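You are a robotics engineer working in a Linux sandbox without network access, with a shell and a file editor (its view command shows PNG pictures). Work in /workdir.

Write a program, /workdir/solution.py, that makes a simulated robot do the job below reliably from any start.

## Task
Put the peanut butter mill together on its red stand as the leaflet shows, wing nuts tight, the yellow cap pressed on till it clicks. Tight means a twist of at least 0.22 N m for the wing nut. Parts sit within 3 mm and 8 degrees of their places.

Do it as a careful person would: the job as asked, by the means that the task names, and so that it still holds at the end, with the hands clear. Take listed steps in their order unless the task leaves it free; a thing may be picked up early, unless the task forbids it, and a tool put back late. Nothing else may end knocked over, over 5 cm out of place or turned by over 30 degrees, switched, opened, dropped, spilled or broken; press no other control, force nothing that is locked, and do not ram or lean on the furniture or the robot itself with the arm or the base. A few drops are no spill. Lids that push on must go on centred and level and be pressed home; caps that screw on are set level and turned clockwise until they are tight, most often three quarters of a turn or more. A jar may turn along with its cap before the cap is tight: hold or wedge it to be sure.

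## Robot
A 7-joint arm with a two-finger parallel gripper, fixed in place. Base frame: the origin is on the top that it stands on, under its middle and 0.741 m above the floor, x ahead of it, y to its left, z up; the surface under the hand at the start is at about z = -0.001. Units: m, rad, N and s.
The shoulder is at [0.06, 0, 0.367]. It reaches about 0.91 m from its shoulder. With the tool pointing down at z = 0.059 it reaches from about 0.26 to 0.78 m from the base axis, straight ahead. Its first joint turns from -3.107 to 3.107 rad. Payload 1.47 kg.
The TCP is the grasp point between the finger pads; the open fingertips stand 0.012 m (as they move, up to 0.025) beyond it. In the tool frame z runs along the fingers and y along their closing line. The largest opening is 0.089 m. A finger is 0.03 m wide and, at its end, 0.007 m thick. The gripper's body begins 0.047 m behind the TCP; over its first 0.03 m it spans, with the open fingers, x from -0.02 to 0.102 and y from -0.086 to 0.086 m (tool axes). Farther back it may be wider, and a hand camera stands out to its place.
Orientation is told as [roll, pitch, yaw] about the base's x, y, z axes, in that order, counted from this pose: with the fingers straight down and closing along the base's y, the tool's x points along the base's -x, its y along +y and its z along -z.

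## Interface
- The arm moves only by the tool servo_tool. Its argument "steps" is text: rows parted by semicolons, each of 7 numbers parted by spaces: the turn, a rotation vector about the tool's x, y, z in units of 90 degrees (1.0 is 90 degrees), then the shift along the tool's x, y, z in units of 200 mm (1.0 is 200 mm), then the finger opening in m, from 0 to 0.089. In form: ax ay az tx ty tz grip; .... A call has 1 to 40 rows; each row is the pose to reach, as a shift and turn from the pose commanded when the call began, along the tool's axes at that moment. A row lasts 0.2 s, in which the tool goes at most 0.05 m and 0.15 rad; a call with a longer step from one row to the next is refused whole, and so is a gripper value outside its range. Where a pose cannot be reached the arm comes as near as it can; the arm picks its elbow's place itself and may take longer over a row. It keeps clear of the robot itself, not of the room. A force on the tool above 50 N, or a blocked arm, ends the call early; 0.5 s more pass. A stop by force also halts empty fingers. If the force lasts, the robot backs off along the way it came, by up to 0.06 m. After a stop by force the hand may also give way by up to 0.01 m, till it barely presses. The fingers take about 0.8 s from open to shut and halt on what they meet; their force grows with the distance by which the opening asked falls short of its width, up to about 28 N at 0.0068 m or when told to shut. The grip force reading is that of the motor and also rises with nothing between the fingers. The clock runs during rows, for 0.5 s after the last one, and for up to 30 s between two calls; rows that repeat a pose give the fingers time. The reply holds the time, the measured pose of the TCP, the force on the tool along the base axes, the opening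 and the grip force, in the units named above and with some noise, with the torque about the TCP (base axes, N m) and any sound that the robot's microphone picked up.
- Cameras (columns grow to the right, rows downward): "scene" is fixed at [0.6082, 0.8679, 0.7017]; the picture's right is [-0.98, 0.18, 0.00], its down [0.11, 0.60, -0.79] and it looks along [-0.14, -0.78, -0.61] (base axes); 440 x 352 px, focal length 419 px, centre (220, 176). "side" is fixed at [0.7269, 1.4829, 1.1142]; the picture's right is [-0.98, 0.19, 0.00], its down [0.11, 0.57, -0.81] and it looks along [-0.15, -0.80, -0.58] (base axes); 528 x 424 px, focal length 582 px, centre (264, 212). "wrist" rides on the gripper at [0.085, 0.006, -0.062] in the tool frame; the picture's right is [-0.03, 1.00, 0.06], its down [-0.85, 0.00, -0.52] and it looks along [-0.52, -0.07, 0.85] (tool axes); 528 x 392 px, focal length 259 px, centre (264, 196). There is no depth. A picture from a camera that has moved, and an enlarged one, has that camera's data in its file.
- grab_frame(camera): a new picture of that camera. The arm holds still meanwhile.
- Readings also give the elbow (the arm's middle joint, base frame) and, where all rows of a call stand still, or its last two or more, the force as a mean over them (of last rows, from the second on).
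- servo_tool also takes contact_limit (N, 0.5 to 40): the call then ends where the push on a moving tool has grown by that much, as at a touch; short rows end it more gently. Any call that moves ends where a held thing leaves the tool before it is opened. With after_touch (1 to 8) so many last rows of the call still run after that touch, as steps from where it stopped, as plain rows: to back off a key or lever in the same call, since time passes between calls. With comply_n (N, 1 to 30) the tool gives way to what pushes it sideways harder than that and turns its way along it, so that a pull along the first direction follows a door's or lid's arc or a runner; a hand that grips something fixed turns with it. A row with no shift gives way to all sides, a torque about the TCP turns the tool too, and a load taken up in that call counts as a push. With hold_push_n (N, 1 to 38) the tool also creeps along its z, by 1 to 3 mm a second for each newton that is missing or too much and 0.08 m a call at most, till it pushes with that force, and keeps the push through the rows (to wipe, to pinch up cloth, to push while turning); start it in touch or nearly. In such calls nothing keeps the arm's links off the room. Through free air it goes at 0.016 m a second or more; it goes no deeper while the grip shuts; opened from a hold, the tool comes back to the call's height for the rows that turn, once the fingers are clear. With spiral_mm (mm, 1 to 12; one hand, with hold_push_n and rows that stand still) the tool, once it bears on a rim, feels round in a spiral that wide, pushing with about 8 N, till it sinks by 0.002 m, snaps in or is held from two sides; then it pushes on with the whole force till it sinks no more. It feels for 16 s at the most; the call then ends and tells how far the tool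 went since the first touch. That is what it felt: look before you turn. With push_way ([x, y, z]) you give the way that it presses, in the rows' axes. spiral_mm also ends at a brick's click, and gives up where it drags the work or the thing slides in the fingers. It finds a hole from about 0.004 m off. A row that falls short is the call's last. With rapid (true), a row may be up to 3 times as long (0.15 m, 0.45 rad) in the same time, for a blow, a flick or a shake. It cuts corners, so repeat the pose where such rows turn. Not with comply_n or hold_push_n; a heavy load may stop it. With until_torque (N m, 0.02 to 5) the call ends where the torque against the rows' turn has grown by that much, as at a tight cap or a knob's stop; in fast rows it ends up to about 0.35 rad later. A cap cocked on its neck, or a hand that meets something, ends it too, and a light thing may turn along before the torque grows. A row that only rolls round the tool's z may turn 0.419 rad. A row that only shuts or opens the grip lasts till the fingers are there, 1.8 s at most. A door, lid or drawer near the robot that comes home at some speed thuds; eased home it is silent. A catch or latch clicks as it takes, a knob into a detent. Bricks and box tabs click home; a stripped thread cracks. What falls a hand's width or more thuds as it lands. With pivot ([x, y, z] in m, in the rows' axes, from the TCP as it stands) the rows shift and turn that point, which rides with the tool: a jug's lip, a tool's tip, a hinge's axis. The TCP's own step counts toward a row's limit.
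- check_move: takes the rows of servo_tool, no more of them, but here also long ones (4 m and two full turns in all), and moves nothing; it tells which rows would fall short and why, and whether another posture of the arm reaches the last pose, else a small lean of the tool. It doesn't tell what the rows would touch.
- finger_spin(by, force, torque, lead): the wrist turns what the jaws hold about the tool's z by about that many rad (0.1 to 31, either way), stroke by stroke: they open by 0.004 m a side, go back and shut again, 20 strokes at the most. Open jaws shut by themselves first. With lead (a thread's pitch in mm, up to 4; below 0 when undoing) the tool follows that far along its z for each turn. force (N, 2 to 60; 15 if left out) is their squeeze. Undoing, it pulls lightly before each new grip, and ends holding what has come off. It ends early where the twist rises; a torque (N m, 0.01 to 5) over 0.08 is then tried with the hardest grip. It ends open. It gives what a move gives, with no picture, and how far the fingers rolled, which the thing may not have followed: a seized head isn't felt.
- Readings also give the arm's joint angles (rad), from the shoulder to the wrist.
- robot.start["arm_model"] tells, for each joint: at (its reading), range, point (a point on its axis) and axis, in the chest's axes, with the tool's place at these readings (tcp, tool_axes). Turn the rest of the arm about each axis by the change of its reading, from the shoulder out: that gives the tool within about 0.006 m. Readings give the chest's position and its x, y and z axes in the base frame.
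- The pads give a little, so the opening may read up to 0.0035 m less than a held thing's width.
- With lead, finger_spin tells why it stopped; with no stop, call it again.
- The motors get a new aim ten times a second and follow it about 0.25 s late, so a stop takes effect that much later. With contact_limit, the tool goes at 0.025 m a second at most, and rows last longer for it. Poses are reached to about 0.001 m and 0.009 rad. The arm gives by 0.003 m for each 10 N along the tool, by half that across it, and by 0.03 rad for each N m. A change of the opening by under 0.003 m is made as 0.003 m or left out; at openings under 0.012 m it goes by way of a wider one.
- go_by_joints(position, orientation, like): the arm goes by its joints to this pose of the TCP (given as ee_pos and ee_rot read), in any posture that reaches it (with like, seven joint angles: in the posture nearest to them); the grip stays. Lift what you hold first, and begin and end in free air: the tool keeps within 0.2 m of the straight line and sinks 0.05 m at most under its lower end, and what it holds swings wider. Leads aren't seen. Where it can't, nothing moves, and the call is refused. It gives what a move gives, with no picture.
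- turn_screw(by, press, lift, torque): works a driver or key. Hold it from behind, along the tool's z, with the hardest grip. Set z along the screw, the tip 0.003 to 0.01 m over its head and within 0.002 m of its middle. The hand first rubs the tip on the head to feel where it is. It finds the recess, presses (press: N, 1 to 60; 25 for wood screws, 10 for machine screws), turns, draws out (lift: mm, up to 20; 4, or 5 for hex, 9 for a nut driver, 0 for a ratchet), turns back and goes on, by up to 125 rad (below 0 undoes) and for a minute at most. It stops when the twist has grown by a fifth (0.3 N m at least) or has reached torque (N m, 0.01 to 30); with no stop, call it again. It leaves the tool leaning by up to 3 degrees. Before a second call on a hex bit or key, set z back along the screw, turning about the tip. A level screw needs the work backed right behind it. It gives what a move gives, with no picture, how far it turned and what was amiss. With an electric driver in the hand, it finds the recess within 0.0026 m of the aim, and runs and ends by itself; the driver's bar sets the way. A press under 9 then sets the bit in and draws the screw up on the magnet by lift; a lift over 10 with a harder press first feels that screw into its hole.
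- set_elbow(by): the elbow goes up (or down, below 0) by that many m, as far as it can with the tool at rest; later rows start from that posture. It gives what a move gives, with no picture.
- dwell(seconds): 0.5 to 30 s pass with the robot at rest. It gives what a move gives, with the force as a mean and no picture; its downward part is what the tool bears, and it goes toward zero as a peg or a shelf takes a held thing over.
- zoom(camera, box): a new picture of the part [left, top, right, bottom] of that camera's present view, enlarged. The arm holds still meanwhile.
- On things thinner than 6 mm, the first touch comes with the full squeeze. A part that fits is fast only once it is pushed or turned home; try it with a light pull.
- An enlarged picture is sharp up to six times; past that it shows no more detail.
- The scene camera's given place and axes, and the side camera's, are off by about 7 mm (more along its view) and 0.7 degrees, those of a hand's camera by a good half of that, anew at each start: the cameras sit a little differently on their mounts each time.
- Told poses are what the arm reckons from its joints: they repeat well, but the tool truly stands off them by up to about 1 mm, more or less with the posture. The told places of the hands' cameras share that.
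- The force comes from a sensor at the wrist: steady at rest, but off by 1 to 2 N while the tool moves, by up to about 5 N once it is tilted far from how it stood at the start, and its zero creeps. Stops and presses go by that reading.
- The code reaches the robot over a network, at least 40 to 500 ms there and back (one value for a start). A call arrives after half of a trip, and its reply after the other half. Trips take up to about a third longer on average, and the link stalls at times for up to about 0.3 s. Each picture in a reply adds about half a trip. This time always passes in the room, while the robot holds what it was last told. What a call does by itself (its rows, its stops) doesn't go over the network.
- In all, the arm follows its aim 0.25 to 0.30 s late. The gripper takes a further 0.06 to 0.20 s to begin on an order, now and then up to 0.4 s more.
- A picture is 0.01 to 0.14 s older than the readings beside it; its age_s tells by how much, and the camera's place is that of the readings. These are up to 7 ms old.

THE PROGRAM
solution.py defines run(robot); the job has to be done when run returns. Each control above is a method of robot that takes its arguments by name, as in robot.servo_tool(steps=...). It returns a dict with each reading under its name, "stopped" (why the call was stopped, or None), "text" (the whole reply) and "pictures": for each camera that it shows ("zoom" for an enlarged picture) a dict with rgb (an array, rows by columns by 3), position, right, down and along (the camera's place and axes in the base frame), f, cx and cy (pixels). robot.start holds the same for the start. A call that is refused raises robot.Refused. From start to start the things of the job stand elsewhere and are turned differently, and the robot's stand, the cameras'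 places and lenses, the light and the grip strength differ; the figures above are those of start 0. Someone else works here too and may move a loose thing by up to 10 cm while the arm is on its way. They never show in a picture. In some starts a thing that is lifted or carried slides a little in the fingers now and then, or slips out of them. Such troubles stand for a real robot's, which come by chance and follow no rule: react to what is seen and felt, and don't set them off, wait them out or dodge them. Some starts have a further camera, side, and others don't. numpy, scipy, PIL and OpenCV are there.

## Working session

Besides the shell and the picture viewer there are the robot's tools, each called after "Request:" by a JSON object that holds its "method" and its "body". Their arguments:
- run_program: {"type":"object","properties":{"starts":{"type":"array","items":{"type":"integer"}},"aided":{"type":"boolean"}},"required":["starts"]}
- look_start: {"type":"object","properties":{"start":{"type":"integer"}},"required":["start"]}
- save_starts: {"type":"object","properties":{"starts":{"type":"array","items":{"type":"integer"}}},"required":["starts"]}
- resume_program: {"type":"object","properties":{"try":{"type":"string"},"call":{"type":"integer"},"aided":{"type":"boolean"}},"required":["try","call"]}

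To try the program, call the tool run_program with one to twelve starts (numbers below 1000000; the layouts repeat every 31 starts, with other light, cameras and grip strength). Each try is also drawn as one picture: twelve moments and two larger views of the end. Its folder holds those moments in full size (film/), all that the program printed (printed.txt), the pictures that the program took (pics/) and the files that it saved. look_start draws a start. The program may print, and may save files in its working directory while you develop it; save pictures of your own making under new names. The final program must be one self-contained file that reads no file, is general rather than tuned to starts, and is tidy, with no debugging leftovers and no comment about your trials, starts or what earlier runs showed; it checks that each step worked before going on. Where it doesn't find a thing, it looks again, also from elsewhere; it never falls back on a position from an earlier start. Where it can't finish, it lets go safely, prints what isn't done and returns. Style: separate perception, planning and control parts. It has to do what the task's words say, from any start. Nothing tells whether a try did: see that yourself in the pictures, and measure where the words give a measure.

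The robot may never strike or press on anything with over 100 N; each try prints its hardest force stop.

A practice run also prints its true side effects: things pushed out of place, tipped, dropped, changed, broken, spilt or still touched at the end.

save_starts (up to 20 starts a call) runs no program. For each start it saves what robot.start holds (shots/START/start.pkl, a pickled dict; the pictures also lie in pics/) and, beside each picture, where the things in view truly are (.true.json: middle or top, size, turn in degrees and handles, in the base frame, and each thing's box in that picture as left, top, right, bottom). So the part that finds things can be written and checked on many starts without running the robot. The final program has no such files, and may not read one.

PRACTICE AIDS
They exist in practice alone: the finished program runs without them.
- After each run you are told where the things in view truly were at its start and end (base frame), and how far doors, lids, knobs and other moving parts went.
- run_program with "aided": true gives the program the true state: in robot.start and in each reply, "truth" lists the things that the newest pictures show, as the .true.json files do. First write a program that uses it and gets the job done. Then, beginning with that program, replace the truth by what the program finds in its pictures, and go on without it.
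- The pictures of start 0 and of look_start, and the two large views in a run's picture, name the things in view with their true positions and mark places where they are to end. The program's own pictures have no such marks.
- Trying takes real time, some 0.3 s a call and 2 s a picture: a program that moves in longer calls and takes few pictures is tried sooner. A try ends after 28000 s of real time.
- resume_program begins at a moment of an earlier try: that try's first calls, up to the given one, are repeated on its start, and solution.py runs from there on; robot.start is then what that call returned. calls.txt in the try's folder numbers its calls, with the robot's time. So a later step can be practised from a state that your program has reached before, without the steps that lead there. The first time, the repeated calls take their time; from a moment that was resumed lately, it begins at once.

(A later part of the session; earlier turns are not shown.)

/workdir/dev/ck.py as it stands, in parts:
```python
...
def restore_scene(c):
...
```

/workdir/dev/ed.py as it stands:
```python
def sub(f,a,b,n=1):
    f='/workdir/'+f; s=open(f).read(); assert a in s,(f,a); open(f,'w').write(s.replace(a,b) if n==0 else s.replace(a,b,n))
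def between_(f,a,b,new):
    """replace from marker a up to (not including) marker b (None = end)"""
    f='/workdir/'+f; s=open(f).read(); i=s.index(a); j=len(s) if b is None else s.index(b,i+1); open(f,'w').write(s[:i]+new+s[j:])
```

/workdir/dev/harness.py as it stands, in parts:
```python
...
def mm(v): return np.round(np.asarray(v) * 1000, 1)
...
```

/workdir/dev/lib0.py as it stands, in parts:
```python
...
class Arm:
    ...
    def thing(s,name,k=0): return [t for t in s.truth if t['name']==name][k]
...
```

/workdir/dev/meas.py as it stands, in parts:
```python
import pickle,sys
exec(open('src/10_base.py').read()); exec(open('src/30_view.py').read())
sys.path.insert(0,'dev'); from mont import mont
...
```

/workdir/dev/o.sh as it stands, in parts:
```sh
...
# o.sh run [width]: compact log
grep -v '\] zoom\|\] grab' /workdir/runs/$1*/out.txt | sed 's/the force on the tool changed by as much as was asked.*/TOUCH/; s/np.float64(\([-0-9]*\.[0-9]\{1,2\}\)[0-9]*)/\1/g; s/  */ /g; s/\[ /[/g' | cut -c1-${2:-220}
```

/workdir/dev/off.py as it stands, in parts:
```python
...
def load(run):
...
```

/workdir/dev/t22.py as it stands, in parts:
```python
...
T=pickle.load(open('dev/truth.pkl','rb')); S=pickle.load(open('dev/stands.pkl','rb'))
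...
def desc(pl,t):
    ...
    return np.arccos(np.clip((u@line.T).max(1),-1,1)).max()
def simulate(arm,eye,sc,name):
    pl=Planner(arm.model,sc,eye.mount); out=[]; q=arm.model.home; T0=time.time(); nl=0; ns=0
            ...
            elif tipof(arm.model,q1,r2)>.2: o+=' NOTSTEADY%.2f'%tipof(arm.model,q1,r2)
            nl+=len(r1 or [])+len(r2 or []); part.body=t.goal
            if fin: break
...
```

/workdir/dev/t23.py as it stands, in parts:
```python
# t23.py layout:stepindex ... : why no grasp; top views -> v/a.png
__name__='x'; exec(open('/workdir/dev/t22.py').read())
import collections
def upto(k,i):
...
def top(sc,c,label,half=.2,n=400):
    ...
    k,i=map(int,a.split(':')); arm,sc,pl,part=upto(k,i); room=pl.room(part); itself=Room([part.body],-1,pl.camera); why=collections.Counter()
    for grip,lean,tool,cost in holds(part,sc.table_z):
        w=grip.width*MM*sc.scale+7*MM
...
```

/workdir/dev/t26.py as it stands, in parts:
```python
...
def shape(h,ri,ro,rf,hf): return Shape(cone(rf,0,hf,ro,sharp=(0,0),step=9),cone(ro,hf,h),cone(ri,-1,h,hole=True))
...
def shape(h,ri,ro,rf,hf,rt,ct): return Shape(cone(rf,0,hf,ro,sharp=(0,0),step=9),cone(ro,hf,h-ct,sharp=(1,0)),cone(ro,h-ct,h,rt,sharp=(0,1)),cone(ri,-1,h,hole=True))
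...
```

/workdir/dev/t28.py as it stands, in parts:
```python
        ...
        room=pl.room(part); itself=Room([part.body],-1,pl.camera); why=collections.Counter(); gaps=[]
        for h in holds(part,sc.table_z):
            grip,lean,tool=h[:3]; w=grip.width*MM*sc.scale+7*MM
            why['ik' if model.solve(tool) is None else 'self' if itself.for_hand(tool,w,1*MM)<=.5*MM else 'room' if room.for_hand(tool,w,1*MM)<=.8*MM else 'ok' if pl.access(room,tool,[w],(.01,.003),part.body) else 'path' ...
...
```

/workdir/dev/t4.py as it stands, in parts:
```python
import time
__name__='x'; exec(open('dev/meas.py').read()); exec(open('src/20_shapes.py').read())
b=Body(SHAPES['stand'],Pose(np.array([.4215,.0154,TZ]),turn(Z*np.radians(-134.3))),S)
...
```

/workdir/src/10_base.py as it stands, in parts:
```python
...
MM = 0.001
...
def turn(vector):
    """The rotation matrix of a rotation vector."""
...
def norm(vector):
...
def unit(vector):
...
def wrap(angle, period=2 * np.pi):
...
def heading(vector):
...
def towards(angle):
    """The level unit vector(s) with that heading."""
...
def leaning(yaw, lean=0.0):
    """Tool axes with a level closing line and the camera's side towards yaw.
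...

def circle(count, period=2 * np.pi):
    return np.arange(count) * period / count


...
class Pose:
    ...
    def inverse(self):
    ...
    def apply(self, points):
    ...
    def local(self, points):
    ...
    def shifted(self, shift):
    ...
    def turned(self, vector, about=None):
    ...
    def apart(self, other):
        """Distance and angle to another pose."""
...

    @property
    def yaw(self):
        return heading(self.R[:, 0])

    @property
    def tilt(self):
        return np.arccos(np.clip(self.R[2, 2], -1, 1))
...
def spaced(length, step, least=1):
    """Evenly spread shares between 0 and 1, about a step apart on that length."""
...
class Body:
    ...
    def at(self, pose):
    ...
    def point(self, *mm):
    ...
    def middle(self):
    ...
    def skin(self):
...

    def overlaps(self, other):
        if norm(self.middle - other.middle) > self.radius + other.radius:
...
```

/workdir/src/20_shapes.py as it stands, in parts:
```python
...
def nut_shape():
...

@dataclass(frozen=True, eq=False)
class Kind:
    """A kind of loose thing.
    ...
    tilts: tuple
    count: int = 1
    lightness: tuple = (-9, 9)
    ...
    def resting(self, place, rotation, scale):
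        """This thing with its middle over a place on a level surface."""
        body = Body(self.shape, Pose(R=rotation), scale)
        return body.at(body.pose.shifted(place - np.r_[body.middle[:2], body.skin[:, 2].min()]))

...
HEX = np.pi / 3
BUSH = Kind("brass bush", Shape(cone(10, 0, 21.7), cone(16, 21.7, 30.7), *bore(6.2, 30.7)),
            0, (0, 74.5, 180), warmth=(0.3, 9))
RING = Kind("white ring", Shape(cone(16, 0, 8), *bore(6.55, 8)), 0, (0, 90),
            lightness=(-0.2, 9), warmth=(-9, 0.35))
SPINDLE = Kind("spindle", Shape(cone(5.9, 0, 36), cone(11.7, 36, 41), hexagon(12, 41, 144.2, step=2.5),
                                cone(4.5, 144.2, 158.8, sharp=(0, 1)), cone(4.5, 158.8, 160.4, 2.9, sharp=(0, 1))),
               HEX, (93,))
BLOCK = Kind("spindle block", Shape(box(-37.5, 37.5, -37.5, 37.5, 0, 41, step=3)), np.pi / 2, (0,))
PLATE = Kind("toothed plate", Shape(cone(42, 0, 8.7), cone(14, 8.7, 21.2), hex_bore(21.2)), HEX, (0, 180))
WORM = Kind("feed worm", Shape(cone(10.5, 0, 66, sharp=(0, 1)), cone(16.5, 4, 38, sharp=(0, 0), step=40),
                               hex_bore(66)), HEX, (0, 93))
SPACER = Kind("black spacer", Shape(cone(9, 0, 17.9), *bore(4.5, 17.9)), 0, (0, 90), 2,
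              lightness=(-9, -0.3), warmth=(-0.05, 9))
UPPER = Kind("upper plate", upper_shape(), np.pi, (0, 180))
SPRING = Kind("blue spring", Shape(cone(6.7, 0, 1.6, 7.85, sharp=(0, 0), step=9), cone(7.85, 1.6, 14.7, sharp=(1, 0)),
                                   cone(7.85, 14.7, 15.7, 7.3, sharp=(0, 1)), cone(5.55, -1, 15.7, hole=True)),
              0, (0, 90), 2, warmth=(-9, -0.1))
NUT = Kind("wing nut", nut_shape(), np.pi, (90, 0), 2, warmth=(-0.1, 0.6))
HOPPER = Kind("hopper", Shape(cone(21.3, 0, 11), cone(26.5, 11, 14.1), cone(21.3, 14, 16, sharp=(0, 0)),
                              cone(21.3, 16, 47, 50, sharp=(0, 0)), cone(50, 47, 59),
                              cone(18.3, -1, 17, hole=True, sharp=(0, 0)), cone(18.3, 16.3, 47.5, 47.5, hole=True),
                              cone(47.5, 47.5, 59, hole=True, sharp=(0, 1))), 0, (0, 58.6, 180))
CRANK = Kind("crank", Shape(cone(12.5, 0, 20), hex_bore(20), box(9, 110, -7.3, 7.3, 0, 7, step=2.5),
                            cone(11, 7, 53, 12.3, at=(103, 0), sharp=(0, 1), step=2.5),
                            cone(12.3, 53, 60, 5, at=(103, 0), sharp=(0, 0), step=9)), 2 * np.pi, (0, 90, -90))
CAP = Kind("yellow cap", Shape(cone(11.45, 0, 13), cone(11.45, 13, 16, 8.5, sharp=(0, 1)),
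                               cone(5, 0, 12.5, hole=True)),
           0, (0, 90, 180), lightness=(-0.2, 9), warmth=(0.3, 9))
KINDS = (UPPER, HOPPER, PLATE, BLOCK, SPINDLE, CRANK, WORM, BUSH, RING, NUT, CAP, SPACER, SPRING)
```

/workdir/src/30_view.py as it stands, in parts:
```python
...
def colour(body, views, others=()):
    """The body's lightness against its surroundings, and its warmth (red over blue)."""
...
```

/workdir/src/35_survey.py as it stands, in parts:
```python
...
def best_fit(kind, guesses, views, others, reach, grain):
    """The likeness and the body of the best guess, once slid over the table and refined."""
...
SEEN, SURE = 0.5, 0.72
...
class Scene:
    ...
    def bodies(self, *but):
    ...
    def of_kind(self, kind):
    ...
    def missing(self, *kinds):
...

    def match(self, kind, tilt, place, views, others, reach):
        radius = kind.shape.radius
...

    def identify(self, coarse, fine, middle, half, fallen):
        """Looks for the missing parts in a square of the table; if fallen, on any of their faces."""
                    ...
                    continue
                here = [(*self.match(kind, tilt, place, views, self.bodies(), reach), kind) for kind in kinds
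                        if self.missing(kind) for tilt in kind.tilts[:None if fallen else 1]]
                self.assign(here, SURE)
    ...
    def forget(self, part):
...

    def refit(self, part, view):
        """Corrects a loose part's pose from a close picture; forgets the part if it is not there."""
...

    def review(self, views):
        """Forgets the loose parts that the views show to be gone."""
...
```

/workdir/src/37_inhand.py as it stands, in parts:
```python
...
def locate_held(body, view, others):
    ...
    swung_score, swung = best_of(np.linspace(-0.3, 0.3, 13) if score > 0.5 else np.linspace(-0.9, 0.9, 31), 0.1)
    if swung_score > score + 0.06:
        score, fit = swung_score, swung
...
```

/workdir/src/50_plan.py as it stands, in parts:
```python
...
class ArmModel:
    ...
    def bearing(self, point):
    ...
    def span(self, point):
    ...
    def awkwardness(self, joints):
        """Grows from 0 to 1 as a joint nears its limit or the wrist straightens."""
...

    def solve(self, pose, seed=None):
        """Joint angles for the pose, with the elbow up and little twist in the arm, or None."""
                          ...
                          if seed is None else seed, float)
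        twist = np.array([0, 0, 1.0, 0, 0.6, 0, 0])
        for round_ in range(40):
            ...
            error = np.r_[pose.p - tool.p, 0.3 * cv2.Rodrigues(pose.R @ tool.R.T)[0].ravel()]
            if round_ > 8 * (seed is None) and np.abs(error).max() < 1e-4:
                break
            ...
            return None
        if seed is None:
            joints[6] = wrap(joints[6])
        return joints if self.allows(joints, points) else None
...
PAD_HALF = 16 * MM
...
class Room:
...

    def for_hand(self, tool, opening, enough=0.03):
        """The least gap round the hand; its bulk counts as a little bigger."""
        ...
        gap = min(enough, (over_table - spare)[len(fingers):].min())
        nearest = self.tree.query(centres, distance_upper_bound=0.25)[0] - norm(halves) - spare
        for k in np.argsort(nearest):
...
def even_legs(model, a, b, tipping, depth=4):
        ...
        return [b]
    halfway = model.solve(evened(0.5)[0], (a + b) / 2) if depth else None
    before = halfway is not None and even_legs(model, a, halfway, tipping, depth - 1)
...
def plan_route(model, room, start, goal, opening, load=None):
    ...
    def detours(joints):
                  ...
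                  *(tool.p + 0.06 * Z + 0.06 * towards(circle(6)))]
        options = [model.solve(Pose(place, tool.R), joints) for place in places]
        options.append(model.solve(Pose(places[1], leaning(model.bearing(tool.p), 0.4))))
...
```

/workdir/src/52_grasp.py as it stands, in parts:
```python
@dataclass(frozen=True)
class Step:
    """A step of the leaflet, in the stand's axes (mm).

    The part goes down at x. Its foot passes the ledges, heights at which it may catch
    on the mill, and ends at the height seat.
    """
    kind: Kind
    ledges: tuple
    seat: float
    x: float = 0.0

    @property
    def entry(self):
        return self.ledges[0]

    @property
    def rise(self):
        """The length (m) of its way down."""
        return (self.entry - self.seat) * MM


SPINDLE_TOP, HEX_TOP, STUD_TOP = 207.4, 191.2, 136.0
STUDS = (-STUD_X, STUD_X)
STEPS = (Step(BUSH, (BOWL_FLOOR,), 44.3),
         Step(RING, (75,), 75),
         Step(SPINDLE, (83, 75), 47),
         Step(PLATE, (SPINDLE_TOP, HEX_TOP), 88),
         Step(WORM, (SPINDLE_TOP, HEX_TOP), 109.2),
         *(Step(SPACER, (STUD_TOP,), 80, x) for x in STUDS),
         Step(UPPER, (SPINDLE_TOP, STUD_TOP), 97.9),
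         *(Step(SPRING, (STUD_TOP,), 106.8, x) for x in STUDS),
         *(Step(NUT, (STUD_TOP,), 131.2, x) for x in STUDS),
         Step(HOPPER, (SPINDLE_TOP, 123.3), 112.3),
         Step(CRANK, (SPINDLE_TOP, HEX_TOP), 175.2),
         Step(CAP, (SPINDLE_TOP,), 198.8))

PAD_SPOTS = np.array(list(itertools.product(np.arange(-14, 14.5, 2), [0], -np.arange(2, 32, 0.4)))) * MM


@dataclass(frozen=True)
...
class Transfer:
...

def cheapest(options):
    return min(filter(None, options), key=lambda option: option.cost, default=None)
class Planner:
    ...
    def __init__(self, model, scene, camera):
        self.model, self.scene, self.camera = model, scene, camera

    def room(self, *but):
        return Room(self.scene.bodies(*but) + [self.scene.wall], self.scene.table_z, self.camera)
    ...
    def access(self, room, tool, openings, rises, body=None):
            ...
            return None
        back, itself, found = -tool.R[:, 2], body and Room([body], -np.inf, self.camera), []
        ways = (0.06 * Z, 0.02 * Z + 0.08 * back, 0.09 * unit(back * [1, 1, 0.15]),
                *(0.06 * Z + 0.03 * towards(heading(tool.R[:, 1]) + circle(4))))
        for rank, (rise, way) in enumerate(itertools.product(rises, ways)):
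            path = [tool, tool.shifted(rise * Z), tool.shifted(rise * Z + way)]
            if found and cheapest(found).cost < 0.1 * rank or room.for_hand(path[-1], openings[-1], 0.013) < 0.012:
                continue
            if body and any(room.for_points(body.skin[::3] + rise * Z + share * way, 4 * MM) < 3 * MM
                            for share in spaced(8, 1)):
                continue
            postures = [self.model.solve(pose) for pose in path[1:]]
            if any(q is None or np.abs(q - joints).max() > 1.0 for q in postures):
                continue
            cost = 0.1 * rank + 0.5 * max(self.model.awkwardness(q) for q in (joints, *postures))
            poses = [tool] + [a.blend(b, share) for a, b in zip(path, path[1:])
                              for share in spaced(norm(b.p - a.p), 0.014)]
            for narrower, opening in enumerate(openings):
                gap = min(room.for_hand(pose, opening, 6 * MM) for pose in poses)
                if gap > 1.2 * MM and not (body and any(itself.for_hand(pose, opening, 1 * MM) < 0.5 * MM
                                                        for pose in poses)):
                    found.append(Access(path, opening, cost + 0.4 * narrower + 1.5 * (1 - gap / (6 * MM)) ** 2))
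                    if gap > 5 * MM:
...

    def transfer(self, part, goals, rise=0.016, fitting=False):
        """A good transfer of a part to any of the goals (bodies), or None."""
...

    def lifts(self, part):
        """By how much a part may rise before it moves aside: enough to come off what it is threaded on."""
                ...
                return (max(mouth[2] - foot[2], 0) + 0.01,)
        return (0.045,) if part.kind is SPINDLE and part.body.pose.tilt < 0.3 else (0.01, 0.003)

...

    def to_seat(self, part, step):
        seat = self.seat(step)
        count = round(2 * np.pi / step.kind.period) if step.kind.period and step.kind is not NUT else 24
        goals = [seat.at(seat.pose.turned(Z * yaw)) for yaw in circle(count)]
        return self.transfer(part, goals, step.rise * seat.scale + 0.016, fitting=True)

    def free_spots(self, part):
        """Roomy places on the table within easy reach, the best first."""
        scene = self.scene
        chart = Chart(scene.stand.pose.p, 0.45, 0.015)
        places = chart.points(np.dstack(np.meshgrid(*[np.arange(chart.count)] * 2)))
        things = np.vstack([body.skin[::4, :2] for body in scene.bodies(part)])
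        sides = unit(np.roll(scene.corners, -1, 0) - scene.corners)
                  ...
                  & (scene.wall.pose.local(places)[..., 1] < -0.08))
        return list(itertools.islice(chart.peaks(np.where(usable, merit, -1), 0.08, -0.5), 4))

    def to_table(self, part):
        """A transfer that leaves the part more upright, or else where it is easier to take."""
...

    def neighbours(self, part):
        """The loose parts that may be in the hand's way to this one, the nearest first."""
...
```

View /workdir/v/a.png

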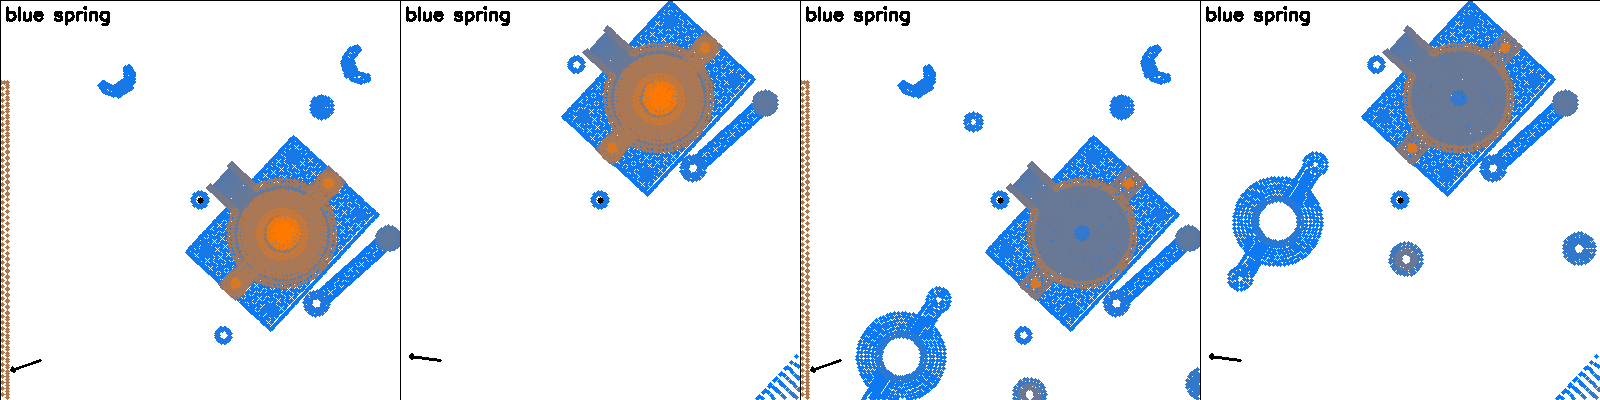

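```bash
cd /workdir && cp -r src /tmp/src_ctx5 && python3 - <<'E'
exec(open('dev/ed.py').read())
f='src/20_shapes.py'
between_(f,'@dataclass(frozen=True, eq=False)\nclass Kind','    count: int','''def rests(*tilts, roll=0):
    """The axes of a thing that is rolled about its own axis and then tilted about x (degrees)."""
    return tuple(turn(X * np.radians(tilt)) @ turn(Z * np.radians(roll)) for tilt in tilts)


@dataclass(frozen=True, eq=False)
class Kind:
    """A kind of loose thing.

    It looks the same after a turn by period about its axis (0 if round). It may rest
    in any of the postures, the usual one first. Its lightness and warmth, as colour()
    gives them, lie within the given bounds.
    """
    name: str
    shape: Shape
    period: float
    postures: tuple
''')
sub(f,'0, (0, 74.5, 180), warmth','0, rests(0, 74.5, 180), warmth')
sub(f,'0, (0, 90),\n','0, rests(0, 90),\n')
sub(f,'HEX, (93,))','HEX, rests(93))')
sub(f,'np.pi / 2, (0,))','np.pi / 2, rests(0))')
sub(f,'HEX, (0, 180))','HEX, rests(0, 180))')
sub(f,'HEX, (0, 93))','HEX, rests(0, 93))')
sub(f,'0, (0, 90), 2','0, rests(0, 90), 2',0)
sub(f,'np.pi, (0, 180))','np.pi, rests(0, 180))')
sub(f,'nut_shape(), np.pi, (90, 0), 2, warmth=(-0.1, 0.6))','nut_shape(), np.pi, rests(90, 0, 121) + rests(90, roll=19) + rests(90, roll=-19), 2,\n           warmth=(-0.1, 0.6))')
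sub(f,'0, (0, 58.6, 180))','0, rests(0, 58.6, 180))')
sub(f,', 2 * np.pi, (0, 90, -90))',',\n             2 * np.pi, rests(0, 90, -90))')

f='src/35_survey.py'
between_(f,'    def match(','    def identify','''    def match(self, kind, posture, place, views, others, reach):
        """The likeness and the body of a thing that rests in that posture within reach of a place."""
        radius = kind.shape.radius
        grain = np.clip(0.08 * radius, 1.5 * MM, 5 * MM)
        period = kind.period if abs(posture[2, 2]) > 0.99 else 2 * np.pi
        count = 3 if period == HEX else max(1, int(np.ceil(period * radius / grain / 2.5)))
        guesses = [kind.resting(place, turn(Z * yaw) @ posture, self.scale) for yaw in circle(count, period)]
        return best_fit(kind, guesses, views, others, reach, grain)

''')
sub(f,'''[(*self.match(kind, tilt, place, views, self.bodies(), reach), kind) for kind in kinds
                        if self.missing(kind) for tilt in kind.tilts[:None if fallen else 1]]''','''[(*self.match(kind, posture, place, views, self.bodies(), reach), kind) for kind in kinds
                        if self.missing(kind) for posture in kind.postures[:None if fallen else 1]]''')
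between_(f,'    def refit(','    def review','''    def refit(self, part, view, fallen=False):
        """Corrects a loose part's pose from a close picture; forgets the part if it is not there."""
        kind, body, others = part.kind, part.body, self.bodies(part)
        score, fit = 0, None
        if not fallen:
            yaws = circle(8, HEX) - HEX / 2 if kind.period == HEX and body.pose.tilt < 0.1 else [0]
            guesses = [body.at(body.pose @ Pose(R=turn(Z * yaw))) for yaw in yaws]
            score, fit = best_fit(kind, guesses, [view], others, 7 * MM, 1 * MM)
        if score < SURE or kind is NUT:
            rival = max((self.match(kind, posture, body.ground, [view], others, 0.025) for posture in kind.postures),
                        key=lambda pair: pair[0])
            if rival[0] > max(SEEN, score + 0.03):
                score, fit = rival
        if score > 0.4:
            part.body = fit
        else:
            self.forget(part)
        return part.body is not None

''')
sub('src/10_base.py','''    def overlaps(self''','''    @property
    def ground(self):
        """The place under its middle, as low as its lowest point."""
        return np.r_[self.middle[:2], self.skin[:, 2].min()]

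    def overlaps(self''')
sub('src/20_shapes.py','place - np.r_[body.middle[:2], body.skin[:, 2].min()]','place - body.ground')
sub('src/37_inhand.py','    if swung_score > score + 0.06:','    if swung_score > score + 0.06 and body.pose.apart(swung.pose)[1] * body.radius > 1.5 * MM:')
E
grep -n "tilts" src/*.py
```

```text
src/20_shapes.py:50:def rests(*tilts, roll=0):
src/20_shapes.py:52:    return tuple(turn(X * np.radians(tilt)) @ turn(Z * np.radians(roll)) for tilt in tilts)
src/52_grasp.py:266:        for angle in sorted(a for a in np.radians(part.kind.tilts) if abs(a) < abs(tilt) - 0.3 and part.kind is not NUT):
src/52_grasp.py:282:            if np.abs(np.abs(part.kind.tilts) - np.degrees(goals[0].pose.tilt)).min() < 5:
```

```bash
cd /workdir && python3 - <<'E'
exec(open('dev/ed.py').read())
sub('src/10_base.py','''def circle(count''','''def lean_of(axes):
    """The lean of tool axes whose closing line is level."""
    return np.arctan2(axes[2, 0], -axes[2, 2])


def circle(count''')
f='src/50_plan.py'
between_(f,'    def for_hand(','        nearest =','''    def hand_boxes(self, opening):
        """The middles and half sizes of the hand's boxes, and how much bigger each one counts."""
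        fingers = finger_boxes(round(opening / MM))
        boxes = np.vstack([fingers, self.bulk]) * MM
        spare = np.r_[np.zeros(len(fingers)), np.full(len(self.bulk), 3 * MM)]
        return (boxes[:, ::2] + boxes[:, 1::2]) / 2, (boxes[:, 1::2] - boxes[:, ::2]) / 2, spare

    def over_table(self, tool, opening):
        """How high each of the hand's boxes is over the table."""
        middles, halves, spare = self.hand_boxes(opening)
        return tool.apply(middles)[:, 2] - halves @ np.abs(tool.R[2]) - spare - self.table_z

    def for_hand(self, tool, opening, enough=0.03):
        """The least gap round the hand; the fingers may come as near to the table as they like."""
        heights = self.over_table(tool, opening)
        if heights.min() < 0:
            return heights.min()
        middles, halves, spare = self.hand_boxes(opening)
        centres, gap = tool.apply(middles), min(enough, heights[spare > 0].min())
''')
f='src/52_grasp.py'
between_(f,'@dataclass(frozen=True)\nclass Grip','@dataclass\nclass Access','''@dataclass(frozen=True)
class Grip:
    """A way to take a part (mm): the pads lie on two lines along its axis, from low to top.

    The lines are centred on x, in the part's axes, but for aside. The camera's side faces
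    any of the yaws, and the lines lie by any of the offsets off the pads' middle. The pads
    stay above floor. With a lean outside leans, the grip only serves to move the part about
    on the table. A rough grip takes the part as a lump, whichever way it lies, and may turn it.
    """
    width: float
    low: float
    top: float
    floor: float = None
    x: float = 0.0
    aside: float = 0.0
    yaws: tuple = tuple(circle(24))
    offsets: tuple = (0, 8, -8)
    leans: tuple = (-0.25, 0.85)
    rough: bool = False
    cost: float = 0.0

    def holds(self, body, yaw, axes, ground_z):
        """For each offset that holds firmly enough: the tool's best pose with these axes, and its cost."""
        across = towards(yaw + np.pi / 2)
        middle = self.x * X + self.aside * across
        lines = np.array([[body.point(*(middle + side * across + z * Z))
                           for z in self.top + spaced(6, 1) * (self.low - self.top)]
                          for side in (-self.width / 2, self.width / 2)])
        lines[..., 2] = np.maximum(lines[..., 2], ground_z + 3.5 * MM)
        tips = lines[:, 0].mean(0) - PAD_SPOTS @ axes.T
        corners = tips[:, None] + PAD_HALF * np.outer((-1, 1), axes[:, 0])
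        clear = (corners[..., 2] > ground_z + 1.5 * MM).all(1)
        if axes[:, 2] @ body.pose.R[:, 2] < -0.3:
            clear &= (body.pose.local(corners)[..., 2] > (self.floor or self.low) * body.scale * MM).all(1)
        on_pads = (lines - tips[:, None, None]) @ axes
        inside = np.minimum(PAD_HALF - np.abs(on_pads[..., 0]), -on_pads[..., 2])
        firmness = np.clip(inside / (3 * MM), 0, 1).mean(2).min(1) * clear
        merit = firmness + 2 * PAD_SPOTS[:, 2] + 20 * np.minimum(inside, 6 * MM).mean((1, 2))
        for offset in self.offsets:
            best = (merit - 8 * np.abs(on_pads[..., 0].mean((1, 2)) - offset * MM)).argmax()
            if firmness[best] > 0.15:
                yield (Pose(tips[best] - fingertip(self.width * body.scale * MM) * axes[:, 2], axes),
                       self.cost + 2 * (1 - firmness[best]) + 0.06 * abs(offset))


ACROSS, NO_LEAN = (np.pi / 2, -np.pi / 2), (9, 9)
GRIPS = {
    BUSH: [Grip(32, 23.4, 30.7), Grip(32, 21.7, 30.7, floor=2, leans=NO_LEAN), Grip(20, 1, 8, leans=NO_LEAN)],
    RING: [Grip(32, 1.5, 8)],
    SPINDLE: [Grip(12, 105, 130, floor=95, yaws=tuple(circle(6) + HEX / 2), leans=(-0.5, 1.2)),
              Grip(12, 70, 90, floor=60, yaws=ACROSS, leans=(0.6, 1.3), cost=1.5)],
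    PLATE: [Grip(28, 10.5, 21.2)],
    WORM: [Grip(21, 46, 66, floor=42)],
    SPACER: [Grip(18, 6, 17.9, floor=2.5)],
    UPPER: [Grip(52, 11, 25.4)],
    SPRING: [Grip(15.7, 3, 15.7, floor=2)],
    NUT: [Grip(38, 12.6, 20.3, floor=-12, yaws=ACROSS, leans=(-1.4, 1.6))],
    HOPPER: [*(Grip(5.3, 48.5, 59, aside=side * 47.35, offsets=(0,)) for side in (-1, 1)),
             Grip(42.6, 0.5, 1.5, leans=NO_LEAN)],
    CRANK: [Grip(14.6, 1.5, 7, x=38, yaws=(np.pi,)), Grip(25, 8.5, 20, cost=1.0),
            Grip(23.6, 25, 52, floor=10, x=103, leans=NO_LEAN, cost=2.0)],
    CAP: [Grip(22.9, 3, 13)],
}
ENDWAYS = Grip(21.6, 0, 0, leans=NO_LEAN, rough=True)
LEANS = (0, 0.2, -0.2, 0.4, -0.4, 0.55, -0.55, 0.67, 0.8, 0.95, 1.1)


def lump_grips(body):
    """Rough grips from all sides on a small thing that does not stand upright; the narrower the better."""
    skin, yaws = (body.skin - body.ground) / body.scale / MM, circle(24)
    across, height = skin @ towards(yaws + np.pi / 2).T, skin[:, 2].max()
    widths = np.ptp(across, axis=0)
    for yaw, width, edge in zip(yaws, widths, across.max(0)) if body.radius < 0.025 and body.pose.tilt > 0.3 else ():
        yield Grip(width, 0.3 * height, 0.6 * height, floor=1.5, aside=edge - width / 2, yaws=(yaw,), offsets=(0,),
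                   leans=NO_LEAN, rough=True, cost=3 * width / widths.min() - 2)


def holds(part):
    """The ways to hold a resting part: cost, grip and tool pose."""
    ground = part.body.ground
    is_askew = part.kind is NUT and abs(part.body.pose.R[2, 0]) > 0.14
    for grip in (*(() if is_askew else GRIPS[part.kind]), *lump_grips(part.body)):
        body = part.body.at(Pose(ground)) if grip.rough else part.body
        for yaw, lean in itertools.product(grip.yaws, LEANS):
            axes = leaning(body.pose.yaw + yaw, lean)
            if abs(axes[:, 1] @ body.pose.R[:, 2]) < 0.1:
                yield from ((cost, grip, tool) for tool, cost in grip.holds(body, yaw, axes, ground[2]))


''')
between_(f,'        back, itself, found =','        for rank,','''        back, itself, found = -tool.R[:, 2], body and Room([body], -np.inf, self.camera), []
        if body and itself.for_hand(tool, openings[-1] - 4 * MM, 1 * MM) < 0:
            return None
        around = towards(heading(tool.R[:, 1]) + circle(8))
        ways = (0.06 * Z, 0.02 * Z + 0.08 * back, 0.09 * unit(back * [1, 1, 0.15]),
                *(0.06 * Z + 0.03 * around[::2]), *(0.03 * Z + 0.05 * around))
''')
between_(f,'    def transfer(','    def lifts(','''    def transfer(self, part, options, rise=0.016, spare=7):
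        """A good transfer among the options (cost, grip, tool pose that takes, tool pose that lets go), or None.

        To let go, the fingers open by spare (mm) and then go up by rise.
        """
        room, lifts = self.room(part), self.lifts(part)
        known, best = {}, None

        def access(body, tool, grip, spares, rises):
            key = (np.round(np.r_[tool.p, tool.R.ravel()] * 1e4).astype(int).tobytes(), grip.width, spares)
            if key not in known:
                openings = np.minimum((grip.width * body.scale + np.array(spares)) * MM, FULL_OPENING)
                known[key] = self.access(room, tool, openings, rises, body)
            return known[key]

        def is_better(cost):
            return not best or cost < best.cost - 0.1 - 0.004 * len(known)

        options = [(cost + self.strain(tool) + self.strain(end), grip, tool, end) for cost, grip, tool, end in options]
        for cost, grip, tool, end in sorted(options, key=lambda option: option[0]):
            source = is_better(cost) and access(part.body, tool, grip, (16, 7), lifts)
            if source and is_better(cost + source.cost):
                goal = part.body.at(end @ tool.inverse() @ part.body.pose)
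                if target := access(goal, end, grip, (spare,), (rise,)):
                    best = cheapest([best, Transfer(grip, source, target, goal, cost + source.cost + target.cost)])
        return best

''')
between_(f,'    def to_seat(','    def free_spots(','''    def to_seat(self, part, step):
        """A transfer that takes the part straight to its seat, or None."""
        seat, options = self.seat(step), []
        count = round(2 * np.pi / step.kind.period) if step.kind.period and step.kind is not NUT else 24
        goals = [seat.pose.turned(Z * yaw) for yaw in circle(count)]
        for cost, grip, tool in holds(part) if part.body.pose.tilt < 1.8 else ():
            hold = part.body.pose.inverse() @ tool
            if grip.leans[0] <= lean_of(hold.R) <= grip.leans[1]:
                options += [(cost, grip, tool, goal @ hold) for goal in goals]
        return self.transfer(part, options, step.rise * seat.scale + 0.016)

''')
between_(f,'    def to_table(','    def neighbours(','''    def releases(self, part, hold, lean, spot):
        """Options that end a hold with that lean, as low over a spot as the part and the hand can go."""
        cost, grip, tool = hold
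        grasp = part.body.pose.inverse() @ tool
        if -0.95 < lean < 1.58:
            rotation = leaning(self.model.bearing(spot), lean) @ grasp.R.T
            end = part.kind.resting(spot, rotation, part.body.scale).pose @ grasp
            drop = max(0.0, 1.4 * MM - self.bare.over_table(end, grip.width * part.body.scale * MM).min())
            for yaw in circle(12) if drop < 8 * MM else ():
                yield cost + 100 * drop, grip, tool, end.shifted(drop * Z).turned(Z * yaw, spot)

    def righting(self, part, ways, spot):
        """A transfer that tips the part into a more upright posture, or near enough to fall into it."""
        tilts = {round(Pose(R=posture).tilt, 3) for posture in part.kind.postures}
        tilts, options = [tilt for tilt in tilts if tilt < part.body.pose.tilt - 0.3], []
        for (cost, grip, tool), tilt, short, side in itertools.product(ways, tilts, (0, 0.2, 0.42), (1, -1)):
            if not grip.rough:
                lean = wrap(lean_of(part.body.pose.R.T @ tool.R) + side * (tilt + short))
                options += self.releases(part, (cost + 0.6 * tilt + 2 * short, grip, tool), lean, spot)
        return self.transfer(part, options)

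    def tipping(self, part, ways, spot):
        """A transfer that stands a wing nut on the end of its lower wing, from where it tips on to its foot."""
        pose = part.body.pose
        if part.kind is not NUT or abs(pose.R[2, 0]) < 0.14:
            return None
        axes = leaning(heading(pose.R[:, 0] * pose.R[2, 0]), -0.04)
        tool = Pose(part.body.ground + 1.5 * MM * Z - fingertip(ENDWAYS.width * MM) * axes[:, 2], axes)
        return self.transfer(part, self.releases(part, (0, ENDWAYS, tool), 1.16, spot), spare=70)

    def moving(self, part, ways, spot):
        """A transfer that keeps the part's posture; if it lies, its top ends pointing away from the robot."""
        axis, outward = part.body.pose.R[:, 2], towards(self.model.bearing(spot))
        options = [option for hold in ways for option in self.releases(part, hold, lean_of(hold[2].R), spot)]
        return self.transfer(part, [(cost, grip, tool, end) for cost, grip, tool, end in options
                                    if outward @ end.R @ tool.R.T @ axis > 0.9 * norm(axis[:2]) - 0.2])

    def to_table(self, part):
        """A transfer that leaves the part more upright, or else where it is easier to take; or None."""
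        ways = list(holds(part))
        plans = (plan(part, ways, spot) for plan, spot in itertools.product(
            (self.tipping, self.righting, self.moving), self.free_spots(part)))
        return next(filter(None, plans), None)

    def aside(self, part, plan):
        """The transfer of a held part, changed to end on a free spot or else where it began."""
        room, tool = self.room(part), plan.source.path[0]
        leans = [lean_of(part.body.pose.R.T @ tool.R)] * (not plan.grip.rough) + [lean_of(tool.R)]
        for lean, spot in itertools.product(leans, self.free_spots(part) if part.kind is not SPINDLE else ()):
            for end in sorted((end for *_, end in self.releases(part, (0, plan.grip, tool), lean, spot)), key=self.strain):
                goal = part.body.at(end @ tool.inverse() @ part.body.pose)
                if access := self.access(room, end, [plan.target.opening], [0.016], goal):
                    return replace(plan, target=access, goal=goal)
        return replace(plan, target=plan.source, goal=part.body)

''')
sub(f,'''        self.model, self.scene, self.camera = model, scene, camera
''','''        self.model, self.scene, self.camera = model, scene, camera
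        self.bare = Room([scene.stand], scene.table_z, camera)
''')
sub(f,'0.08, -0.5), 4))','0.08, -0.5), 3))')
E
sed -i 's/for h in holds(part,sc.table_z):/for h in holds(part):/; s/grip,lean,tool=h\[:3\]/grip,tool=h[1:]/' dev/t28.py; sed -i 's/for grip,lean,tool,cost in holds(part,sc.table_z)/for cost,grip,tool in holds(part)/' dev/t23.py; python3 dev/t28.py runs/025_start67/ck_8.pkl:8
```

```text
runs/025_start67/ck_8.pkl:8 blue spring r0.29 [ 31.4 -82.9   7.4] {'room': 413, 'ik': 357, 'path': 21, 'ok': 1}
runs/025_start67/ck_8.pkl:8 blue spring r0.29 [114.7  26.2   7.4] {'room': 311, 'path': 16, 'ik': 354, 'ok': 111}
```

```bash
cd /workdir && cat > /tmp/a.py <<'E'
import sys; sys.argv[0]='x'; exec(open('/workdir/dev/t23.py').read())
sc,model,mount=restore_scene(pickle.load(open('runs/025_start67/ck_8.pkl','rb'))); pl=Planner(model,sc,mount); part=sc.of_kind(SPRING)[0]; room=pl.room(part)
print(model.low,model.high); o=[]
for c,g,t in holds(part):
    w=g.width*MM*sc.scale+7*MM; gap=room.for_hand(t,w)
    if gap>.8*MM:
        q=model.solve(t); keep=model.allows; model.allows=lambda *a:True; q2=model.solve(t); model.allows=keep
        o.append((round(np.degrees(wrap(heading(t.R[:,0])-model.bearing(t.p)))),round(float(lean_of(t.R)),2),round(c,1),mm(gap),q is not None,None if q2 is None else q2[[1,3,4,5]],bool(pl.access(room,t,[w],(.01,.003),part.body))))
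seen=set()
for x in sorted(o,key=lambda x:(x[0],x[1],-x[3])):
    if x[:2] not in seen and x[1]<.9: seen.add(x[:2]); print(*x)
E
python3 /tmp/a.py | head -50
```

```text
[-2.99 -1.96 -2.99  0.52 -2.99 -1.6  -2.87] [2.99 2.   2.99 3.1  2.99 3.05 2.87]
-170 -0.55 0.4 3.3 False [ 0.94  2.95 -0.29 -1.31] False
-51 0.8 0.3 3.1 False [ 0.49  2.73 -1.86  0.79] False
-36 0.67 0.3 3.2 False [ 0.4   2.8  -2.3   0.73] False
-36 0.8 0.3 5.7 False [ 0.47  2.82 -2.2   0.88] False
-21 0.67 0.3 3.5 False [ 0.4   2.87 -2.64  0.82] False
-20 0.55 0.4 3.3 False [ 0.4   2.82 -2.62  0.66] False
-5 0.4 0.2 0.9 True [ 0.68  2.97  0.13 -0.91] False
-5 0.55 0.4 3.7 True [ 0.92  2.96  0.15 -1.29] False
-5 0.67 0.3 3.5 True [ 1.11  2.91  0.14 -1.56] False
10 0.55 0.4 3.3 True [ 0.94  2.95 -0.29 -1.31] False
25 0.8 0.3 3.7 False [0.47 2.88 2.46 0.98] False
159 0.0 0.6 2.7 True [ 0.38  2.85  0.   -0.09] True
160 -0.55 0.4 3.3 True [ 0.4   2.82 -2.62  0.66] False
175 -0.55 0.4 3.7 False [ 0.92  2.96  0.15 -1.29] False
175 -0.4 0.2 0.9 False [ 0.68  2.97  0.13 -0.91] False
```

```bash
cd /workdir && python3 - <<'E'
exec(open('dev/ed.py').read())
f='src/50_plan.py'
between_(f,'    def solve(','        twist = np','''    def solve(self, pose):
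        """Joint angles for the pose, with the elbow up and little twist in the arm, or None."""
        wrist, found = pose.p - 0.25 * pose.R[:, 2], []
        bearing = self.bearing(wrist)
        roll = wrap(bearing - heading(pose.R[:, 1]) - np.pi / 2)
        for shoulder, elbow, bend in ((0.2, 1.8, 0.9), (0.7, 2.4, -1.2)) if norm(wrist - self.shoulder) < 0.725 else ():
            if not found or abs(found[0][4]) > np.pi / 2:
                joints = self.settle(pose, [bearing, shoulder, 0, elbow, 0, bend, roll], afresh=True)
                found += [] if joints is None else [joints]
        return min(found, key=lambda joints: abs(joints[4]), default=None)

    def settle(self, pose, seed, afresh=False):
        """Joint angles for the pose that are near the seed, or None."""
        joints = np.array(seed, float)
''')
sub(f,'round_ > 8 * (seed is None)','round_ > 8 * afresh')
sub(f,'        if seed is None:\n','        if afresh:\n')
sub(f,'model.solve(evened(0.5)[0], (a + b) / 2)','model.settle(evened(0.5)[0], (a + b) / 2)')
sub(f,'model.solve(Pose(place, tool.R), joints)','model.settle(Pose(place, tool.R), joints)')
E
grep -n "solve(" src/*.py | grep -v linalg; python3 /tmp/a.py | head -50
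```

```text
src/50_plan.py:44:    def solve(self, pose):
src/50_plan.py:190:        options.append(model.solve(Pose(places[1], leaning(model.bearing(tool.p), 0.4))))
src/52_grasp.py:172:        joints = self.model.solve(tool) if room.for_hand(tool, openings[-1], 1 * MM) > 0.8 * MM else None
src/52_grasp.py:188:            postures = [self.model.solve(pose) for pose in path[1:]]
src/60_control.py:96:        goal = self.model.solve(pose)
src/64_scout.py:16:            joints = self.arm.model.solve(pose)
[-2.99 -1.96 -2.99  0.52 -2.99 -1.6  -2.87] [2.99 2.   2.99 3.1  2.99 3.05 2.87]
-170 -0.55 0.4 3.3 False [ 0.94  2.95 -0.29 -1.31] False
-51 0.8 0.3 3.1 True [ 0.95  2.71  1.33 -0.59] False
-36 0.67 0.3 3.2 True [ 0.9   2.91  0.69 -0.91] False
-36 0.8 0.3 5.7 True [ 1.03  2.86  0.88 -0.95] False
-21 0.67 0.3 3.5 True [ 1.02  2.93  0.45 -1.31] False
-20 0.55 0.4 3.3 True [ 0.85  2.96  0.34 -1.11] False
-5 0.4 0.2 0.9 True [ 0.68  2.97  0.13 -0.91] False
-5 0.55 0.4 3.7 True [ 0.92  2.96  0.15 -1.29] False
-5 0.67 0.3 3.5 True [ 1.11  2.91  0.14 -1.56] False
10 0.55 0.4 3.3 True [ 0.94  2.95 -0.29 -1.31] False
25 0.8 0.3 3.7 True [ 1.14  2.88 -0.69 -1.33] False
159 0.0 0.6 2.7 True [ 0.38  2.85  0.   -0.09] True
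160 -0.55 0.4 3.3 True [ 0.85  2.96  0.34 -1.11] False
175 -0.55 0.4 3.7 False [ 0.92  2.96  0.15 -1.29] False
175 -0.4 0.2 0.9 False [ 0.68  2.97  0.13 -0.91] False
```

```bash
cd /workdir && python3 - <<'E'
exec(open('dev/ed.py').read())
f='src/52_grasp.py'
between_(f,'        for rank, (rise, way)','            poses = [tool] +','''        for rank, (rise, way) in enumerate(itertools.product(rises, ways)):
            path, cost = [tool, tool.shifted(rise * Z), tool.shifted(rise * Z + way)], 0.2 * np.sqrt(rank)
            if found and cheapest(found).cost < cost + least or room.for_hand(path[-1], openings[-1], 0.013) < 0.012:
                continue
            if body and any(room.for_points(body.skin[::3] + rise * Z + share * way, 4 * MM) < 3 * MM
                            for share in spaced(8, 1)):
                continue
            postures = [joints, self.model.settle(path[1], joints), self.model.solve(path[2])]
            if any(q is None or np.abs(q - joints).max() > 1.0 for q in postures):
                continue
            cost += 0.5 * max(self.model.awkwardness(q) for q in postures)
''')
sub(f,'''        around = towards(heading(tool.R[:, 1]) + circle(8))
''','''        around = towards(heading(tool.R[:, 1]) + circle(8))
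        least = tightness(room.for_hand(tool, openings[-1], ROOMY))
''')
sub(f,'gap = min(room.for_hand(pose, opening, 6 * MM)','gap = min(room.for_hand(pose, opening, ROOMY)')
sub(f,'1.5 * (1 - gap / (6 * MM)) ** 2))','tightness(gap)))')
sub(f,'''def cheapest(''','''ROOMY = 6 * MM


def tightness(gap):
    """The cost of a gap that is less than roomy."""
    return 1.5 * (1 - gap / ROOMY) ** 2


def cheapest(''')
sub(f,'else (0.01, 0.003)','else (0.01, 0.003, 0.022)')
E
time python3 /tmp/a.py | grep -c "True$"; sed -i 's/            nl+=len(r1 or \[\])+len(r2 or \[\]); part.body=t.goal/            nl+=len(r1 or [])+len(r2 or []); part.body=t.goal if fin else fall(part,t,sc)/' dev/t22.py; python3 - <<'E'
s=open('/workdir/dev/t22.py').read()
s=s.replace('def simulate(','''def fall(part,t,sc):
    g=t.goal; k=part.kind; place=np.r_[g.middle[:2],sc.table_z]
    if t.grip is ENDWAYS: return k.resting(place,turn(Z*heading(g.pose.R[:,2])),g.scale)
    if k is CRANK or k is SPINDLE:
        return k.resting(place,g.pose.R if g.pose.tilt>.6 else turn(Z*g.pose.yaw),g.scale)
    P=min(k.postures,key=lambda P:abs(Pose(R=P).tilt-g.pose.tilt))
    if k is NUT and abs(P[2,2])<.1: P=k.postures[3+np.random.randint(2)]
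    return k.resting(place,turn(Z*(g.pose.yaw if abs(P[2,2])>.99 else heading(g.pose.R[:,2])+np.pi/2))@P,g.scale)
def simulate(''')
open('/workdir/dev/t22.py','w').write(s)
E
cat > dev/t29.py <<'E'
# every kind x fallen posture at random places: is there a chain to the seat?   t29.py seed n [near]
import sys; args=sys.argv[1:]; sys.argv[0]='x'; exec(open('/workdir/dev/t23.py').read())
rng=np.random.default_rng(int(args[0])); tally=collections.defaultdict(list); ims=[]
firsts={s.kind:i for i,s in enumerate(STEPS)}
for rep in range(int(args[1])):
  for kind,i in firsts.items():
    for j,P in enumerate(kind.postures):
        if os.environ.get('K') and os.environ['K'] not in kind.name: continue
        if P[2,2]>.99 and len(args)<3 or P[2,2]<-.99 and kind in (PLATE,UPPER): continue
        lay=int(rng.integers(31)); arm,sc,pl,part=upto(lay,i); was=part.body.middle
        for _ in range(2000):
            place=sc.stand.pose.p+towards(rng.uniform(0,6.3))*rng.uniform(.07,.14) if len(args)>2 else np.r_[(was+rng.uniform(0,.8)*(sc.stand.pose.p-was))[:2]+rng.normal(0,.03,2),sc.table_z]
            b=kind.resting(place,turn(Z*rng.uniform(0,6.3))@P,sc.scale)
            if not any(b.overlaps(o) for o in sc.bodies(part)) and pl.room(part).for_points(b.skin)>.003: break
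        part.body=b; o=''; t0=time.time(); ok=False
        for k in range(6):
            t=pl.to_seat(part,STEPS[i]); ok=bool(t); who=part
            for who in () if ok else (part,*pl.neighbours(part)):
                t=pl.to_table(who)
                if t: break
            if not t: break
            o+=('' if who is part else who.kind.name[-5:])+desc(pl,t)
            if ok: break
            who.body=fall(who,t,sc)
        tally[kind.name,j].append((k if ok else 'X',round(time.time()-t0)))
        if not ok: ims.append(top(sc,part.body.middle,f'{lay} {kind.name} {j}'))
        if os.environ.get('V') or not ok or k>3: print(lay,kind.name,j,'r%.2f'%arm.model.span(b.middle),mm(sc.stand.pose.local(b.middle))[:2],o,'' if ok else 'FAIL',flush=True)
for k,v in tally.items(): print(*k,' '.join(f'{a}/{b}s' for a,b in v))
if ims: ims=ims[:12]; ims+=[ims[0]*0]*(-len(ims)%4); cv2.imwrite(f'v/f{args[0]}.png',np.vstack([np.hstack(ims[i:i+4]) for i in range(0,len(ims),4)]))
E
time V=1 python3 dev/t29.py 1 1 | grep -v "/[0-9]*s$" | cut -c1-260
```

```text
1
14 brass bush 1 r0.77 [-364.6    5.2]  FAIL
15 brass bush 2 r0.66 [-224.9   74.2] [w20 l-0.40 y63 c0.3 > l1.02 y31 c0.0 =2.8][w32 l-0.55 y28 c0.0 > l0.75 y-35 c0.4 =3.2] 
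2 white ring 1 r0.57 [-156.4   66.1] [w32 l-0.20 y-124 c0.0 > l0.95 y30 c0.0 =2.0][w32 l0.00 y0 c0.2 > l0.00 y3 c0.1 =0.6] 
22 spindle 0 r0.63 [-166.1  -53.4] [w12 l0.00 y36 c0.0 > l-0.00 y0 c0.0 =0.0][w12 l-0.40 y0 c0.0 > l1.22 y119 c0.0 =2.7] 
27 feed worm 1 r0.51 [-108.7  -43.5] [w21 l-0.40 y85 c0.0 > l1.22 y92 c0.1 =1.0][w21 l0.00 y14 c0.0 > l0.00 y-12 c0.0 =0.0] 
26 black spacer 1 r0.32 [ 110.4 -168.9] [w18 l0.00 y-41 c0.5 > l1.15 y91 c0.3 =2.4][w18 l0.80 y0 c0.0 > l0.80 y26 c0.5 =1.1] 
9 blue spring 1 r0.21 [232.1 -41.8] [w16 l0.00 y-7 c0.8 > l1.15 y91 c0.3 =2.9][w16 l0.00 y0 c0.0 > l0.00 y-7 c0.6 =0.7] 
2 wing nut 0 r0.30 [  -0.2 -186. ] [w38 l-0.40 y101 c0.1 > l1.17 y-35 c0.1 =0.9] 
6 wing nut 2 r0.46 [-116.8  -77.9] [w25 l0.00 y-32 c0.1 > l-0.00 y59 c0.0 =1.2][w25 l0.00 y58 c0.0 > l0.00 y59 c0.0 =1.0][w26 l0.00 y73 c0.0 > l-0.00 y59 c0.0 =1.1][w25 l0.00 y58 c0.0 > l0.00 y59 c0.0 =1.0][w25 l0.00 y58 c0.0 > l0.00 y59 c0.0 =1.0][w38 l0.00 y
18 wing nut 3 r0.31 [172.2  88.3] [w22 l-0.04 y123 c0.5 > l1.16 y92 c0.6 =1.6][w38 l0.00 y90 c0.0 > l0.00 y1 c0.0 =0.1] 
19 wing nut 4 r0.35 [-152.3  -91.8] [w22 l-0.04 y-14 c0.3 > l1.16 y92 c0.6 =1.4][w38 l0.00 y90 c0.1 > l0.00 y5 c0.0 =0.1] 
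26 hopper 1 r0.50 [ 3.4 92.1] [w5 l-0.40 y-101 c0.0 > l0.62 y-27 c0.1 =1.1] 
20 hopper 2 r0.70 [-194.4  222.8] [w43 l-0.40 y84 c0.1 > l1.30 y-95 c0.8 =3.6][w5 l1.10 y94 c0.0 > l0.08 y20 c0.4 =1.3] 
23 crank 1 r0.35 [235.3 102.4] [w24 l-0.20 y-106 c0.4 > l1.17 y-35 c0.2 =3.6][w15 l0.00 y-118 c0.0 > l0.00 y39 c0.0 =0.6] 
24 crank 2 r0.38 [70.4 41.9] [w24 l0.20 y60 c1.1 > l1.35 y-124 c1.0 =5.6][w15 l0.00 y-29 c0.0 > l0.00 y39 c0.0 =0.5] 
real	0m4.271s
user	0m4.665s
sys	0m0.104s
Traceback (most recent call last):
  File "/workdir/dev/t29.py", line 9, in <module>
    if P[2,2]>.99 and len(args)<3 or P[2,2]<-.99 and kind in (PLATE,UPPER): continue
       ~^^^^^
TypeError: 'int' object is not subscriptable

real	0m28.426s
user	0m28.750s
sys	0m0.103s
```

```bash
cd /workdir && sed -i 's/0, (0, 90, 180), light/0, rests(0, 90, 180), light/' src/20_shapes.py && cat > /tmp/b.py <<'E'
import sys; sys.argv[0]='x'; exec(open('/workdir/dev/t23.py').read())
arm,sc,pl,part=upto(6,11); spot=pl.free_spots(part)[0]
for yaw in (0,1,2,3,4,5):
    part.body=NUT.resting(spot,turn(Z*yaw)@NUT.postures[2],sc.scale); W=[h for h in holds(part) if not h[1].rough]; t=pl.righting(part,W,spot); print(yaw,len(W),t and desc(pl,t))
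print([(round(c,2),round(lean_of(t.R),2)) for c,g,t in W][:12])
for c,g,t in W[:3]:
    print(lean_of(part.body.pose.R.T@t.R),len(list(pl.releases(part,(c,g,t),.54,spot))),mm(Room([part.body],-1,pl.camera).for_hand(t,g.width*sc.scale*MM+3*MM)))
arm,sc,pl,part=upto(14,0); part.body=BUSH.resting(sc.stand.pose.apply(np.array([-.3646,.0052,0])),BUSH.postures[1],sc.scale); print(BUSH.shape.radius,len(list(holds(part)))); cv2.imwrite('v/a.png',top(sc,part.body.middle,''))
print([(p.kind.name,mm(norm(p.body.skin-part.body.middle).min())) for p in sc.parts if norm(p.body.skin-part.body.middle).min()<.1])
E
python3 /tmp/b.py 2>&1 | sed 's/np.float64//g'
```

```text
0 0 None
1 0 None
2 0 None
3 0 None
4 0 None
5 0 None
[]
0.02221776762638192 431
[('spindle block', (39.4)), ('spindle', (84.2)), ('brass bush', (6.4))]
```

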